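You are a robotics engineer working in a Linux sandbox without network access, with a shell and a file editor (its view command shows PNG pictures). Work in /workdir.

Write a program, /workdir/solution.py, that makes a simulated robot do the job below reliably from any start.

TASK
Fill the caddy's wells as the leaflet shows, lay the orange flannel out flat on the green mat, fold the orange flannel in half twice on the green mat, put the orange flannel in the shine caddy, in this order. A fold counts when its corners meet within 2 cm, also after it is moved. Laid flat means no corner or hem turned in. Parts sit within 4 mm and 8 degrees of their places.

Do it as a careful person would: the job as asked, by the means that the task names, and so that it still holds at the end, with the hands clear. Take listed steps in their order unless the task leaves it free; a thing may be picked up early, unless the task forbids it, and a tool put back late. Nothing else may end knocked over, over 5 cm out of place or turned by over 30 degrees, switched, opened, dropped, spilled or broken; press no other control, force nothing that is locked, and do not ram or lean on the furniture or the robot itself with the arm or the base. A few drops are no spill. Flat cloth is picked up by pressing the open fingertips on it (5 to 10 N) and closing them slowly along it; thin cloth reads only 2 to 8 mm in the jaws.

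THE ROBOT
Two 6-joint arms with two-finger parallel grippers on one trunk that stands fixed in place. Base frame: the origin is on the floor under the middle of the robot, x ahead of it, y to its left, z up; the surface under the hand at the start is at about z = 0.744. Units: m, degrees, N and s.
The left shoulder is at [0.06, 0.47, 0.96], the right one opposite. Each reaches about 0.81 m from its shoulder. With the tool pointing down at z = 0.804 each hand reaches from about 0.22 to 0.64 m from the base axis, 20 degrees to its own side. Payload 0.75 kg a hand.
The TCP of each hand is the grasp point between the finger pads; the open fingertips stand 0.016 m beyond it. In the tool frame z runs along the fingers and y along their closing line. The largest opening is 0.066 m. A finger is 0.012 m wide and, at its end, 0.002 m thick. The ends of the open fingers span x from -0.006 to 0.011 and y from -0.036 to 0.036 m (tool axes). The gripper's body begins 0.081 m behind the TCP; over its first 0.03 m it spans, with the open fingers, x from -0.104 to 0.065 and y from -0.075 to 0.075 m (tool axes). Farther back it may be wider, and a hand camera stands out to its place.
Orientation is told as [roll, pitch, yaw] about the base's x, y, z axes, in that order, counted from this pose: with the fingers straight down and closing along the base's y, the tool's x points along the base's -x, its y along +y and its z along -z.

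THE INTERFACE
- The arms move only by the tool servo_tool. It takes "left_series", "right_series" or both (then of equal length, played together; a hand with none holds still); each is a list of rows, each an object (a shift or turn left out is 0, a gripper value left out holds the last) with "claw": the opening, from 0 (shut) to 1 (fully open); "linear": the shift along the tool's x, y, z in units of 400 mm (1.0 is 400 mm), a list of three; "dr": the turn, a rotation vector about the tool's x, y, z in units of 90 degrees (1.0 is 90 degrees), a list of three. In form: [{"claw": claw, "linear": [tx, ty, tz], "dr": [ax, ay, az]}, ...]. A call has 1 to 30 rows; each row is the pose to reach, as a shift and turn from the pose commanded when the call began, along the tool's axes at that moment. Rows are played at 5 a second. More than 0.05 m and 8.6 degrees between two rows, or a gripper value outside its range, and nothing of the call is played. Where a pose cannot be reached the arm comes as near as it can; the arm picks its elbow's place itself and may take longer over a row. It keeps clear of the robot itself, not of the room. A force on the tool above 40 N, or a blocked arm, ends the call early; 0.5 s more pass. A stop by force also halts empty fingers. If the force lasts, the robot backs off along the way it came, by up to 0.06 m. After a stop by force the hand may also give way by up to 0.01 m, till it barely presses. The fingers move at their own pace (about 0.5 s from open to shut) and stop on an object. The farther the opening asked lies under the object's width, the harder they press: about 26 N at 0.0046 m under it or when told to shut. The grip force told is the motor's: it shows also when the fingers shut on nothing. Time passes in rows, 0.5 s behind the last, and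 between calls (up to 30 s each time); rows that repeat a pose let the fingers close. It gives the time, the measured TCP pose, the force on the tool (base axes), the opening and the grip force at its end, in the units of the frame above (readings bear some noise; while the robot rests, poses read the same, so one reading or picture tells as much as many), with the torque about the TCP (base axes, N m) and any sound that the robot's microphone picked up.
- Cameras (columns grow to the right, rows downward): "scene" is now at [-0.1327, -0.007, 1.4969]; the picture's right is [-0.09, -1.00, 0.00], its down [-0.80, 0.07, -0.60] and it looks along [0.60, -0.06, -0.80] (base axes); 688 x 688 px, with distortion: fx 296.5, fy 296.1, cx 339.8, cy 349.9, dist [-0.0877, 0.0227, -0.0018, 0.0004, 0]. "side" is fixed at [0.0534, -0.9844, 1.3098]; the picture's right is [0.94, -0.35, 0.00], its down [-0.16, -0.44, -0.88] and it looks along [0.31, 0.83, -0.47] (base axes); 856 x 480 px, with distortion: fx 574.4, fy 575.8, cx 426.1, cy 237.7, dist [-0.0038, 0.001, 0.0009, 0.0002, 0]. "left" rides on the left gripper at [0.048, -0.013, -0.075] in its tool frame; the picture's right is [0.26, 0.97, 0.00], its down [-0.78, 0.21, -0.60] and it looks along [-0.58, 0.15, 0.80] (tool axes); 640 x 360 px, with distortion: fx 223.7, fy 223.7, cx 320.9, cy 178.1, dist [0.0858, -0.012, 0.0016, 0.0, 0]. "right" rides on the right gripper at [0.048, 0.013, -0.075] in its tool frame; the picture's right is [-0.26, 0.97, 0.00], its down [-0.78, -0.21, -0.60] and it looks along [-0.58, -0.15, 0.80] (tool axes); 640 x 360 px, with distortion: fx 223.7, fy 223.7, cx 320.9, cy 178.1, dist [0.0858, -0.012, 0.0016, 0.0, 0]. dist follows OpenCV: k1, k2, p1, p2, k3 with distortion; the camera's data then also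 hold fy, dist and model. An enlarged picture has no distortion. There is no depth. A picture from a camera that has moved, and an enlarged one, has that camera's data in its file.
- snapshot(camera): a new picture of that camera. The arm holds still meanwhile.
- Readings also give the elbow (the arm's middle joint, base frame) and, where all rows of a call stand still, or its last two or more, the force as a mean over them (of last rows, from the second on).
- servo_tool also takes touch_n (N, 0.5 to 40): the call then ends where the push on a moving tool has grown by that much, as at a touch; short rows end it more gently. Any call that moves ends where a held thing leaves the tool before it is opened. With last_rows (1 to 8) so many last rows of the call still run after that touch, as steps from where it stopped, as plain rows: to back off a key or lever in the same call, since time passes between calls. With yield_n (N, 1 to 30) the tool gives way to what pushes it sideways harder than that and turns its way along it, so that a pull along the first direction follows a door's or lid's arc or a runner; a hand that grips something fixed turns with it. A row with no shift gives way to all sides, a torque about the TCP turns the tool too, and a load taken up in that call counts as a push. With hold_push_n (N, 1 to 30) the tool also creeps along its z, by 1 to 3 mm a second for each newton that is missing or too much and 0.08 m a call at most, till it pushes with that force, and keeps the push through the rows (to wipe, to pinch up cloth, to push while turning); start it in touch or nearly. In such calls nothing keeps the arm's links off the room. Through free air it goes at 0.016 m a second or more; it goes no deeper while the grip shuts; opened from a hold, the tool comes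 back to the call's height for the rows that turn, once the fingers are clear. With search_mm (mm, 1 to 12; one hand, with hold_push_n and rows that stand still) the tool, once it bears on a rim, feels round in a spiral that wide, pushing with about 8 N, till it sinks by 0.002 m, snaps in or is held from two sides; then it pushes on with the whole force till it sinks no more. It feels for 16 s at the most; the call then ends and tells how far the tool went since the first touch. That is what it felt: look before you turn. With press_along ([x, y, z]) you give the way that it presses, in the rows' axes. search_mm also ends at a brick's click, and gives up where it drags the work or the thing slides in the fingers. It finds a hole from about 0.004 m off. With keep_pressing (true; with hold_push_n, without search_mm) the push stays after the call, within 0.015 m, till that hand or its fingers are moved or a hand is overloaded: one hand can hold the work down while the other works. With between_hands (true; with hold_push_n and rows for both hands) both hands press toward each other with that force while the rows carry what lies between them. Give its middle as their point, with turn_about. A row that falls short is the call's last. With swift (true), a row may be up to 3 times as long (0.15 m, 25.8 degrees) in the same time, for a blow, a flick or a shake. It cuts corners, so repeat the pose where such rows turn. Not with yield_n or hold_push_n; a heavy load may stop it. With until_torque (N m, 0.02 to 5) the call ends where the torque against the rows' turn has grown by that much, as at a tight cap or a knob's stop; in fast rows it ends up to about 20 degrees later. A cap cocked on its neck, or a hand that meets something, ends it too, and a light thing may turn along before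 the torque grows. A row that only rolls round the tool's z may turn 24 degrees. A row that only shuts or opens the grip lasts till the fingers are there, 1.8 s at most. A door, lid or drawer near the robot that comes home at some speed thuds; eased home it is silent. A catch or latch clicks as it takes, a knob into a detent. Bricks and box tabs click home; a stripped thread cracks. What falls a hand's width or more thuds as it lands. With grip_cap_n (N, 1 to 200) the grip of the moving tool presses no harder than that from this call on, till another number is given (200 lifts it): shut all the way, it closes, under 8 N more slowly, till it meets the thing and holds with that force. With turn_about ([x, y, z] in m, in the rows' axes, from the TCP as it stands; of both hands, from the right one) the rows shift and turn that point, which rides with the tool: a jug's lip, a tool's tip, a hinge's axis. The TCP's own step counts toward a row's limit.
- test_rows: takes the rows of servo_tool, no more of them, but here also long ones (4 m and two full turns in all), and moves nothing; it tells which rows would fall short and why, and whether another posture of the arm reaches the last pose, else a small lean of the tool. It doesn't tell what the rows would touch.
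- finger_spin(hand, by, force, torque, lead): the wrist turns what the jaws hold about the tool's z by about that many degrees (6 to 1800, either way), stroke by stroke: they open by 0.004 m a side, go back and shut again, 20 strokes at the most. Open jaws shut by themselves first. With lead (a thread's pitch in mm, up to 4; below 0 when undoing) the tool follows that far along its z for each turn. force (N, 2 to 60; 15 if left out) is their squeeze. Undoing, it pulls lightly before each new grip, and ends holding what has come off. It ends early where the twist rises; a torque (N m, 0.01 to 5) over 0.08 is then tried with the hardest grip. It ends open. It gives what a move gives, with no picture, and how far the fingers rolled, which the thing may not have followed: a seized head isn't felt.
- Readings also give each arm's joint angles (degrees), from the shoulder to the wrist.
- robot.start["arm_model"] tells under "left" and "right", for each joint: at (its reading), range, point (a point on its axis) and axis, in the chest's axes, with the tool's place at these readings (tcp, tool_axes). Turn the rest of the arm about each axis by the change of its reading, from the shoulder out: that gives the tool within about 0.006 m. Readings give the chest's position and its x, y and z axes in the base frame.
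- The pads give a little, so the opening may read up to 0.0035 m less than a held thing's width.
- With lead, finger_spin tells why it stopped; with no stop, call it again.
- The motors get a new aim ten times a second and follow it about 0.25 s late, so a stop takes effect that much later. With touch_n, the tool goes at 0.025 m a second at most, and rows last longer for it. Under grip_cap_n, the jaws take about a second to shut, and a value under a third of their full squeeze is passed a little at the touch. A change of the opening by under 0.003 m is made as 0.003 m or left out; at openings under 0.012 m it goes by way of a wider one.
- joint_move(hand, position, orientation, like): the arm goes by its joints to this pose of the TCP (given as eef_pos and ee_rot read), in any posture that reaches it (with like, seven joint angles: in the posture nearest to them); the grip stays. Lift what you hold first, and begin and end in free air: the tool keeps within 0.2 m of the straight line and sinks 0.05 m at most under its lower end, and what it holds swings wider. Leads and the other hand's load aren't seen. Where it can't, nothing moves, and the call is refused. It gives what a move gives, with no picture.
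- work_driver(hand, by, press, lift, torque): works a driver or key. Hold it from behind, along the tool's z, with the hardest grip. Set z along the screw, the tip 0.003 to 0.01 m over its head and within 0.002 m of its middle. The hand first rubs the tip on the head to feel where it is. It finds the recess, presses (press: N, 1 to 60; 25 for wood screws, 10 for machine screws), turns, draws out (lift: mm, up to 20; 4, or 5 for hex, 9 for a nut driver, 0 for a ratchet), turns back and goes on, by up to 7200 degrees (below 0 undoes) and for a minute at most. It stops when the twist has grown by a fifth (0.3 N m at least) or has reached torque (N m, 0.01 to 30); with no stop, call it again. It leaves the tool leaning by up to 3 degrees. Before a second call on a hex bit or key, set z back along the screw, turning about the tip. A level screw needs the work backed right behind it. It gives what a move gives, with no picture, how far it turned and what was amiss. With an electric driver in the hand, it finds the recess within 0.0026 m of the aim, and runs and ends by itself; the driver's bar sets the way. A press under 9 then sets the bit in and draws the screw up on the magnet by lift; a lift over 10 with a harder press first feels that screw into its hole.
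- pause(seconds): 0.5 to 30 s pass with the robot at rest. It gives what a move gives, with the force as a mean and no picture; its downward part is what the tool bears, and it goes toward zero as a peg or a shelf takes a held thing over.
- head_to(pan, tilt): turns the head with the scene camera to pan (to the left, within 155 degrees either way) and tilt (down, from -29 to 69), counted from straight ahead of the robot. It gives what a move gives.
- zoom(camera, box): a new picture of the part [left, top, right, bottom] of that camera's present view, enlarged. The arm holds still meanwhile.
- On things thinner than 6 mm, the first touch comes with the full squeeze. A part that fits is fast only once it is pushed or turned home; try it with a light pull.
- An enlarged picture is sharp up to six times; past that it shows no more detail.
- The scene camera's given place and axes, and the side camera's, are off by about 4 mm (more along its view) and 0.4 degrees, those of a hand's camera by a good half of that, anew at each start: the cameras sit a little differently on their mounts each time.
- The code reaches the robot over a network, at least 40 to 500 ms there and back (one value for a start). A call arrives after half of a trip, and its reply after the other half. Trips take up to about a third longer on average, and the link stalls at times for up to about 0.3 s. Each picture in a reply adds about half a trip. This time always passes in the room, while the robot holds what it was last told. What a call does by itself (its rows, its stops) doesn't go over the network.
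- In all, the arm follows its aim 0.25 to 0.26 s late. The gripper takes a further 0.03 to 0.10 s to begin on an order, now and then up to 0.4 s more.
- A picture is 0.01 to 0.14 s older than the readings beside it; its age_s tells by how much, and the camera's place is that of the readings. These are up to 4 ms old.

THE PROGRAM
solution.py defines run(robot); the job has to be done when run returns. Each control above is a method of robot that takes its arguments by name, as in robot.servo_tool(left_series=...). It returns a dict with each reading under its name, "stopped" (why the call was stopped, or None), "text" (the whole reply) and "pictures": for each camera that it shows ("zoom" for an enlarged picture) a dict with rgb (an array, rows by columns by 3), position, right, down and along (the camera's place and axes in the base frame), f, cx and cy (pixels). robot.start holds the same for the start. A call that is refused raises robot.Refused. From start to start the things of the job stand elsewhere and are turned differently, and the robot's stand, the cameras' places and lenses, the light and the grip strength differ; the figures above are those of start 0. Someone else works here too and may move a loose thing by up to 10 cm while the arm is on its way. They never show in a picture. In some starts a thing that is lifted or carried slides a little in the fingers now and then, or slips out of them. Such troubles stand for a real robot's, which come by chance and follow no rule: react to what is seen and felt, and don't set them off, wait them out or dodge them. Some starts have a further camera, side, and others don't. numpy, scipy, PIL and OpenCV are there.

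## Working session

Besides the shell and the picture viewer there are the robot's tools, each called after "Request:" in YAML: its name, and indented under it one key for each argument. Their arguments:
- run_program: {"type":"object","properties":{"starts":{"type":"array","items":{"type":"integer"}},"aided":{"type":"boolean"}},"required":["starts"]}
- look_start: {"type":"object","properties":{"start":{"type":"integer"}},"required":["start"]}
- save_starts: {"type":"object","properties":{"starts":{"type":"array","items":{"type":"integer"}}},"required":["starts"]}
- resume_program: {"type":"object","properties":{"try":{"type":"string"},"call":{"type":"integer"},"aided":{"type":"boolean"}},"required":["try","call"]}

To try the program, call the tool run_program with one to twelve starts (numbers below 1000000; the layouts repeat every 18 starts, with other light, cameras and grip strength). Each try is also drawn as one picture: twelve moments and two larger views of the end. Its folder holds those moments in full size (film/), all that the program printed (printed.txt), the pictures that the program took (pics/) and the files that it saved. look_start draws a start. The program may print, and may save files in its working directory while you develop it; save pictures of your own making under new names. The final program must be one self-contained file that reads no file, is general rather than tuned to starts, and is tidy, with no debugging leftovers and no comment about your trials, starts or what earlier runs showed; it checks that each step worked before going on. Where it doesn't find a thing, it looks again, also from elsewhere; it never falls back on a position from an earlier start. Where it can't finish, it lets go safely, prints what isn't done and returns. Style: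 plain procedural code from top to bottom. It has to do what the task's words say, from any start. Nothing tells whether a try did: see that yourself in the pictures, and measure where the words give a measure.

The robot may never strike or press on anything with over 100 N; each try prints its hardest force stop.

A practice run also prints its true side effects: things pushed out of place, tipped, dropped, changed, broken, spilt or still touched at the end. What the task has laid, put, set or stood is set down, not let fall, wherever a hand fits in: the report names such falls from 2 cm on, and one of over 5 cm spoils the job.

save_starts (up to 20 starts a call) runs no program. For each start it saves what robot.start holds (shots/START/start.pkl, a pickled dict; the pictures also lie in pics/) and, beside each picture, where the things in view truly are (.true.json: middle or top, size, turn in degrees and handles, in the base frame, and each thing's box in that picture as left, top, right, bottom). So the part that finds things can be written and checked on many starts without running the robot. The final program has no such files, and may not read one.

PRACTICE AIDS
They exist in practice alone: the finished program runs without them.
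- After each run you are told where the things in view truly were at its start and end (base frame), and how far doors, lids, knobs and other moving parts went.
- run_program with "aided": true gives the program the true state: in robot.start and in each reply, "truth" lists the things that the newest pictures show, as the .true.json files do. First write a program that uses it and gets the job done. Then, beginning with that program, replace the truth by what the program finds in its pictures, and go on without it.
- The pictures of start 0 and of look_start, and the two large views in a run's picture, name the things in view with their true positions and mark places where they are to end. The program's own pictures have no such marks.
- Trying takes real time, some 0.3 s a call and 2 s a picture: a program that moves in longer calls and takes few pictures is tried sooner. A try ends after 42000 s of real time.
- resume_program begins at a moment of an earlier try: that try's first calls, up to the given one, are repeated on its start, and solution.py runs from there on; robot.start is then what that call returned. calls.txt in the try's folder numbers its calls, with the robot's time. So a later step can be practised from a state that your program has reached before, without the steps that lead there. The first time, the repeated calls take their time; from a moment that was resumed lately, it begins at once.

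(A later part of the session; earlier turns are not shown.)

View /workdir/pics/m.png

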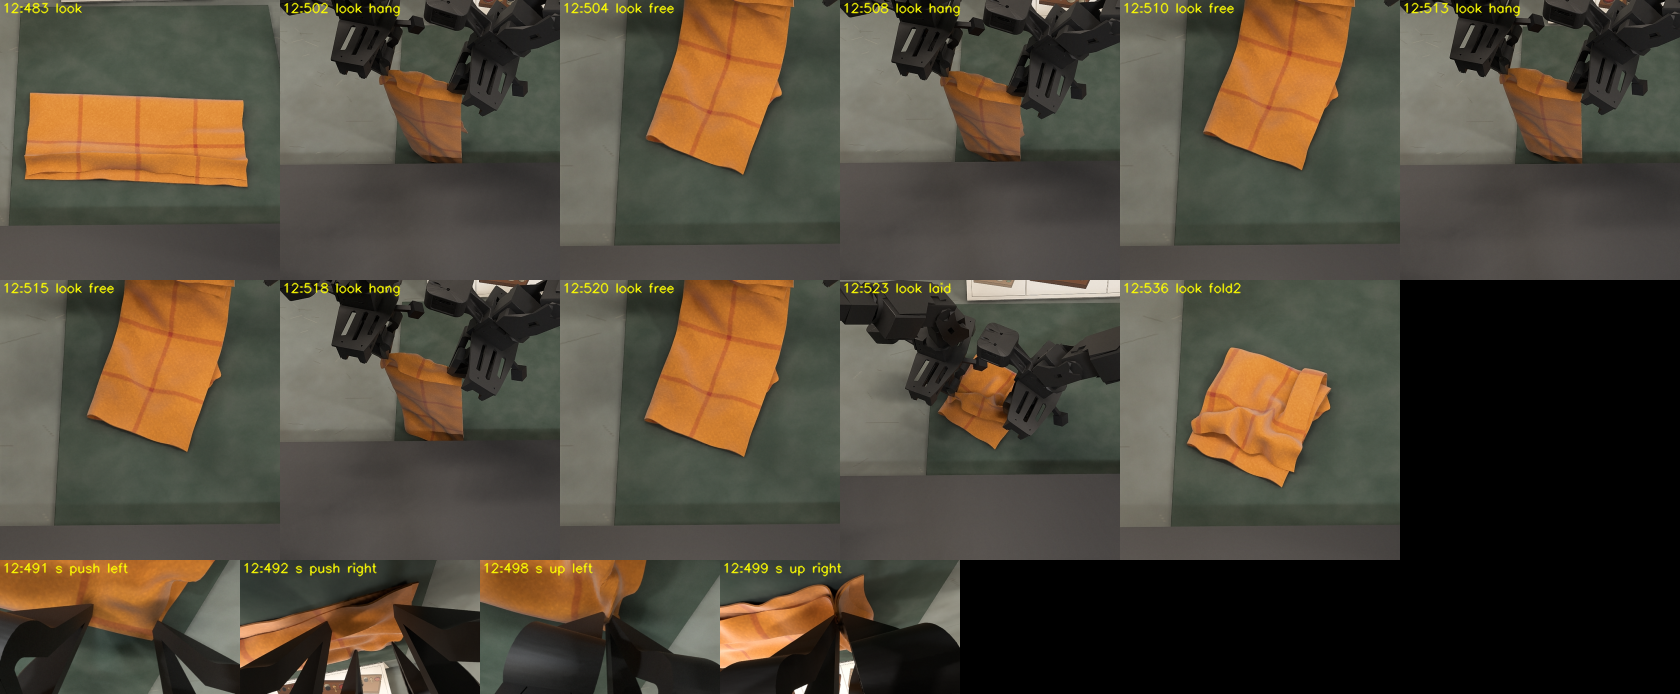

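```bash
cd /workdir && wc -l dev/*.py | tail -60
```

```text
    26 dev/e3.py
    69 dev/e4.py
    34 dev/e5.py
    82 dev/e6.py
    29 dev/e7.py
    68 dev/e8.py
    47 dev/e9.py
    87 dev/ex.py
    40 dev/load.py
    17 dev/mont.py
   307 dev/old_cloth.py
   121 dev/old_flatten.py
    92 dev/old_fold.py
    89 dev/old_fold2.py
    95 dev/old_fold3.py
   111 dev/old_fold4.py
   304 dev/old_parts.py
   418 dev/old_parts2.py
    17 dev/peeks.py
     4 dev/resume.py
    14 dev/seq.py
    53 dev/shape.py
    28 dev/sim.py
    24 dev/t1.py
    24 dev/t10.py
    14 dev/t11.py
    17 dev/t12.py
    14 dev/t13.py
    14 dev/t14.py
     9 dev/t15.py
    16 dev/t16.py
    21 dev/t17.py
    15 dev/t18.py
     9 dev/t19.py
     7 dev/t2.py
     7 dev/t20.py
     4 dev/t21.py
    13 dev/t22.py
    27 dev/t23.py
    11 dev/t24.py
    20 dev/t25.py
    16 dev/t26.py
    26 dev/t27.py
    15 dev/t28.py
    16 dev/t29.py
    53 dev/t3.py
    21 dev/t30.py
    24 dev/t31.py
    20 dev/t32.py
    30 dev/t33.py
    13 dev/t34.py
    43 dev/t4.py
    28 dev/t5.py
    55 dev/t6.py
     8 dev/t7.py
    14 dev/t8.py
    37 dev/t9.py
    32 dev/tips.py
    30 dev/util.py
  5587 total
```

```bash
cd /workdir && cat dev/40_*.py dev/60_fold.py
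```

```text
# ---------------------------------------------------------------- handling cloth

DRIFT = 0.0005  # how far each newton that presses the fingertips down takes them outward


def pressing(hand, point, facing, pitch=0, tilt=np.zeros(3)):
    """A free pose with both fingertips on the surface at a point, pitched about as asked, or None."""
    for lean in sorted(range(-44, 45, 2), key=lambda lean: abs(lean - pitch)):
        heel = 0.008 * abs(math.sin(math.radians(lean)))
        pose = leaning(hand, surface_at(point) + heel * UP, facing, heading(facing), [lean], tilt)
        if pose is not None:
            return pose
    return None


def thickness(hand):
    """What the shut jaws hold, with what their squeeze takes away."""
    return opening(hand) + 0.000022 * state["readings"][hand + "_finger_force"]


def holding(hands):
    return all(opening(hand) > 0.001 for hand in hands)


def slide_jaws(shifts, width, **options):
    """Brings the jaws slowly to a width, while each hand moves by its shift. Near their end they shut at once."""
    first = max(opening(hand) for hand in shifts)
    widths = np.linspace(first, width, math.ceil(abs(width - first) / 0.0045 + 1e-6) + 1)[1:]
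    widths = np.repeat(np.r_[widths[:-1][widths[:-1] > 0.012], width], 2)
    shares = np.convolve(np.r_[first, widths], [0.5, 0.5], "valid")
    aims = {hand: [shifted(state["aim"][hand], shift * share) for share in (shares - first) / (width - first)]
            for hand, shift in shifts.items()}
    play(aims, {hand: widths / FULL_OPENING for hand in shifts}, **options)


def rise(poses, height):
    """Lifts the hands off the surface that they pressed on."""
    go(poses, height * UP, step=0.012)
    for hand in poses:
        reset_aim(hand)


def pinch(poses, shifts, width, push=8.0, doubled=()):
    """From above their poses, presses the open fingertips on the cloth, closes them along it and lifts a little.

    Each hand moves by its shift as the jaws gather the cloth. One that stays empty tries again, more firmly."""
    poses = empty = {hand: shifted(pose, -DRIFT * push * outward(hand, pose[0])) for hand, pose in poses.items()}
    for more in (0.0, 3.0):
        go(empty, 0.025 * UP, step=0.02, jaws=width)
        go(empty, 0.012 * UP, step=0.007)
        settle(empty, 0.0015, 2)
        go(empty, 0.003 * UP, step=0.005)
        play({hand: [state["aim"][hand]] * 3 for hand in empty}, **push_down(empty, push + more))
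        peek(empty, "push")
        slide_jaws({hand: shifts[hand] for hand in empty}, 0.0, **push_down(empty, push + more))
        set_jaws({hand: 0.0 for hand in empty})
        peek(empty, "shut")
        rise({hand: shifted(pose, shifts[hand]) for hand, pose in empty.items()}, 0.02)
        peek(empty, "up")
        empty = {hand: pose for hand, pose in empty.items() if thickness(hand) < (0.0035 if hand in doubled else 0.0017)}
        if not empty:
            return True
    return False


def unpinch(poses, shifts, width, push):
    """Puts pinched ridges down and smooths them out by opening the jaws along the cloth."""
    go(poses, 0.004 * UP, step=0.006)
    play({hand: [state["aim"][hand]] * 4 for hand in poses}, **push_down(poses, push))
    peek(poses, "down")
    slide_jaws(shifts, width, **push_down(poses, push))
    peek(poses, "opened")
    rise({hand: shifted(pose, 0.7 * shifts[hand]) for hand, pose in poses.items()}, 0.04)


# ---------------------------------------------------------------- folding

HEM = 0.044  # how far from a hem the finger stands toward which the other one gathers it
HEM_WIDTH = 0.036
FLAP = 0.012  # how far a pinched hem then sticks out of the jaws
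SIDE_GAP = 0.018  # how far from its ends a hem is pinched
# Reach and height of the hands as they lay down the free half. Its hem has to brush the mat first, or it tucks under.
BRUSH = ((-0.087, 0.248), (0.008, 0.222), (0.053, 0.19), (0.093, 0.152), (0.133, 0.122), (0.173, 0.1))


def far_hand():
    """The hand on whose side the doubled flannel is taken up: it takes the far corner there."""
    return "left" if state["mat"][1] < 0 else "right"


def fold_place(x, y, way, width):
    """The frame at the middle of the hems of a folded flannel that lies on the mat, as near to x and y as it can."""
    cloth = corners_of((0, 0, way - state["mat"][2]), (FLANNEL / 4, width / 2), 0.0)
    room = MAT_HALF - 0.008 - np.abs(cloth).max(0)
    middle = from_frame(state["mat"], np.clip(to_frame(state["mat"], [x, y, 0.0]), -room, room))
    return np.r_[(middle - FLANNEL / 4 * heading(way))[:2], way]


def rear_corners(box, way):
    """The two corners that lie farthest back from a direction, by the hands on whose side they are."""
    rear = sorted(box, key=lambda corner: corner @ heading(way))[:2]
    return dict(zip(HANDS, sorted(rear, key=lambda corner: corner @ heading(way - math.pi / 2))))


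def line_of(points):
    """The middle, bearing and length of the line from the right hand's point to the left hand's."""
    line = at_height(points["left"] - points["right"], 0.0)
    return (points["left"] + points["right"]) / 2, bearing(line), np.linalg.norm(line)


def free_corners(place, width):
    """The corners of the end that has been laid down at a place, or None if they are not spread there."""
    region = corners_of(np.r_[from_frame(place, [0.04, 0, 0])[:2], place[2]], (0.09, width / 2 + 0.04), CLOTH_Z)
    flannel = map_flannel(scene_zoom(region), region.min(0), region.max(0))
    VIEWS[-1][1]["tag"] = "look free"
    if flannel is None:
        return None
    along = to_frame(place, flannel["grid"])[..., 0]
    flannel["mask"] &= along < along[flannel["mask"]].min() + 0.075
    outline = outline_of(flannel)
    corners = rear_corners(fit_box(outline), place[2])
    gap = max(np.linalg.norm(outline - corner, axis=1).min() for corner in corners.values())
    tucked = np.abs(stripe_depths(flannel, corners["left"], corners["right"]) - FIRST_STRIPE).max()
    log("FREE", np.ravel([to_frame(place, c)[:2] for c in corners.values()]), "gap %.3f" % gap, stripe_depths(flannel, corners["left"], corners["right"]), "true", to_frame(place, cloth())[:, :2].ravel())
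    return corners if max(gap, tucked) < 0.01 and abs(line_of(corners)[2] - width) < 0.015 else None


def hem_hold(point, across, grip):
    """Poses of the hands that hold a hem, with its middle at a point."""
    return side_by_side(point, across, grip["span"], grip["turns"], grip["pitches"])


def hem_press(point, across, grip, tilt=np.zeros(3)):
    return {hand: pressing(hand, point + SIDE[hand] * grip["span"] / 2 * heading(across), across + grip["turns"][hand],
                           grip["pitches"][hand], tilt) for hand in HANDS}


def pinch_hem(hands, middle, across, grip, jaws, push, doubled=()):
    """Raises a ridge along a hem: the inner fingers stand still, and the outer ones gather the hem toward them."""
    ahead = heading(across - math.pi / 2)
    poses = {hand: hem_press(middle + (STYLE["inset"] + jaws / 2) * ahead, across, grip, STYLE["pre"] * (hand in doubled) * ahead)[hand] for hand in hands}
    approach({hand: shifted(poses[hand], 0.015 * SIDE[hand] * heading(across)) for hand in hands})
    return pinch(poses, {hand: (jaws / 2 + 0.002) * ahead for hand in hands}, jaws, push, doubled)


def fold_over(middle, across, place, grip):
    """Lifts the flannel by the hem in the hands, lays its free half at a place and brings the hem back onto the free one."""
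    last, start = place[2] + math.pi / 2, from_frame(place, [-0.06, 0.0, MAT_Z + 0.27])
    lifted = middle + 0.11 * heading(across - math.pi / 2)
    follow_all([hem_hold(at_height(lifted, MAT_Z + 0.17), across, grip)]
               + [hem_hold(at_height(lifted + share * (start - lifted), start[2]), across + share * wrapped(last - across), grip)
                  for share in np.linspace(0, 1, 5)], 0.025)
    for lower in (0.0, 0.007, -0.005, 0.014):
        path = [hem_hold(from_frame(place, [reach, 0.0, MAT_Z + height - (lower + grip["lower"]) * (reach < 0.1)]), last, grip) for reach, height in BRUSH]
        follow_all([hem_hold(start, last, grip), path[0]], 0.025)
        peek(HANDS, "hang")
        follow_all(path[1:], 0.06)
        corners = free_corners(place, grip["span"] + 2 * SIDE_GAP)
        if corners is not None or not holding(HANDS):
            break
        go(hem_hold(from_frame(place, [0.09, 0.0, start[2]]), last, grip))
    if corners is None or not holding(HANDS):
        return False
    mark("free")
    middle, across, _ = line_of(corners)
    ahead = heading(across - math.pi / 2)
    follow_all([hem_hold(at_height(middle + (FLAP + reach) * ahead, MAT_Z + height), across, grip)
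                for reach, height in ((0.1, 0.07), (0.05, 0.038), (0.02, 0.026), (0.0, 0.021))], 0.014)
    poses = hem_press(middle + FLAP * ahead, across, grip, STYLE["roll"] * ahead)
    go(poses, 0.02 * UP, step=0.008)
    settle(HANDS, 0.001, 2)
    peek(HANDS, "laid")
    unpinch(poses, {hand: -STYLE["out"] * ahead for hand in HANDS}, STYLE["open"], 8.0)
    return True


def first_fold(flannel):
    """The hands face each other over the near hem."""
    place = fold_place(0.40, -0.05 * SIDE[far_hand()], state["mat"][2], FLANNEL)
    middle, across, width = line_of(rear_corners(flannel["box"], place[2]))
    grip = {"span": width - 2 * SIDE_GAP, "turns": {"left": math.pi, "right": 0.0}, "pitches": {hand: 14 for hand in HANDS}, "lower": 0.0}
    return pinch_hem(HANDS, middle, across, grip, HEM_WIDTH, 8.0) and fold_over(middle, across, place, grip)


def second_fold(flannel):
    """Both hands face along the short hem. The near one takes both layers first and then leans back to make room."""
    far, near = far_hand(), other(far_hand())
    place = fold_place(0.38, 0.0, state["mat"][2] - SIDE[far] * math.radians(STYLE["way"]), FLANNEL / 2)
    middle, across, width = line_of(rear_corners(flannel["box"], -SIDE[far] * math.pi / 2))
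    grip = {"span": width - 2 * SIDE_GAP, "turns": {hand: math.pi * (far == "right") for hand in HANDS},
            "pitches": {far: 0, near: 34}, "lower": STYLE["lower"]}
    return pinch_hem(HANDS, middle, across, grip, STYLE["jaws"], STYLE["push"], [near]) and fold_over(middle, across, place, grip)
```

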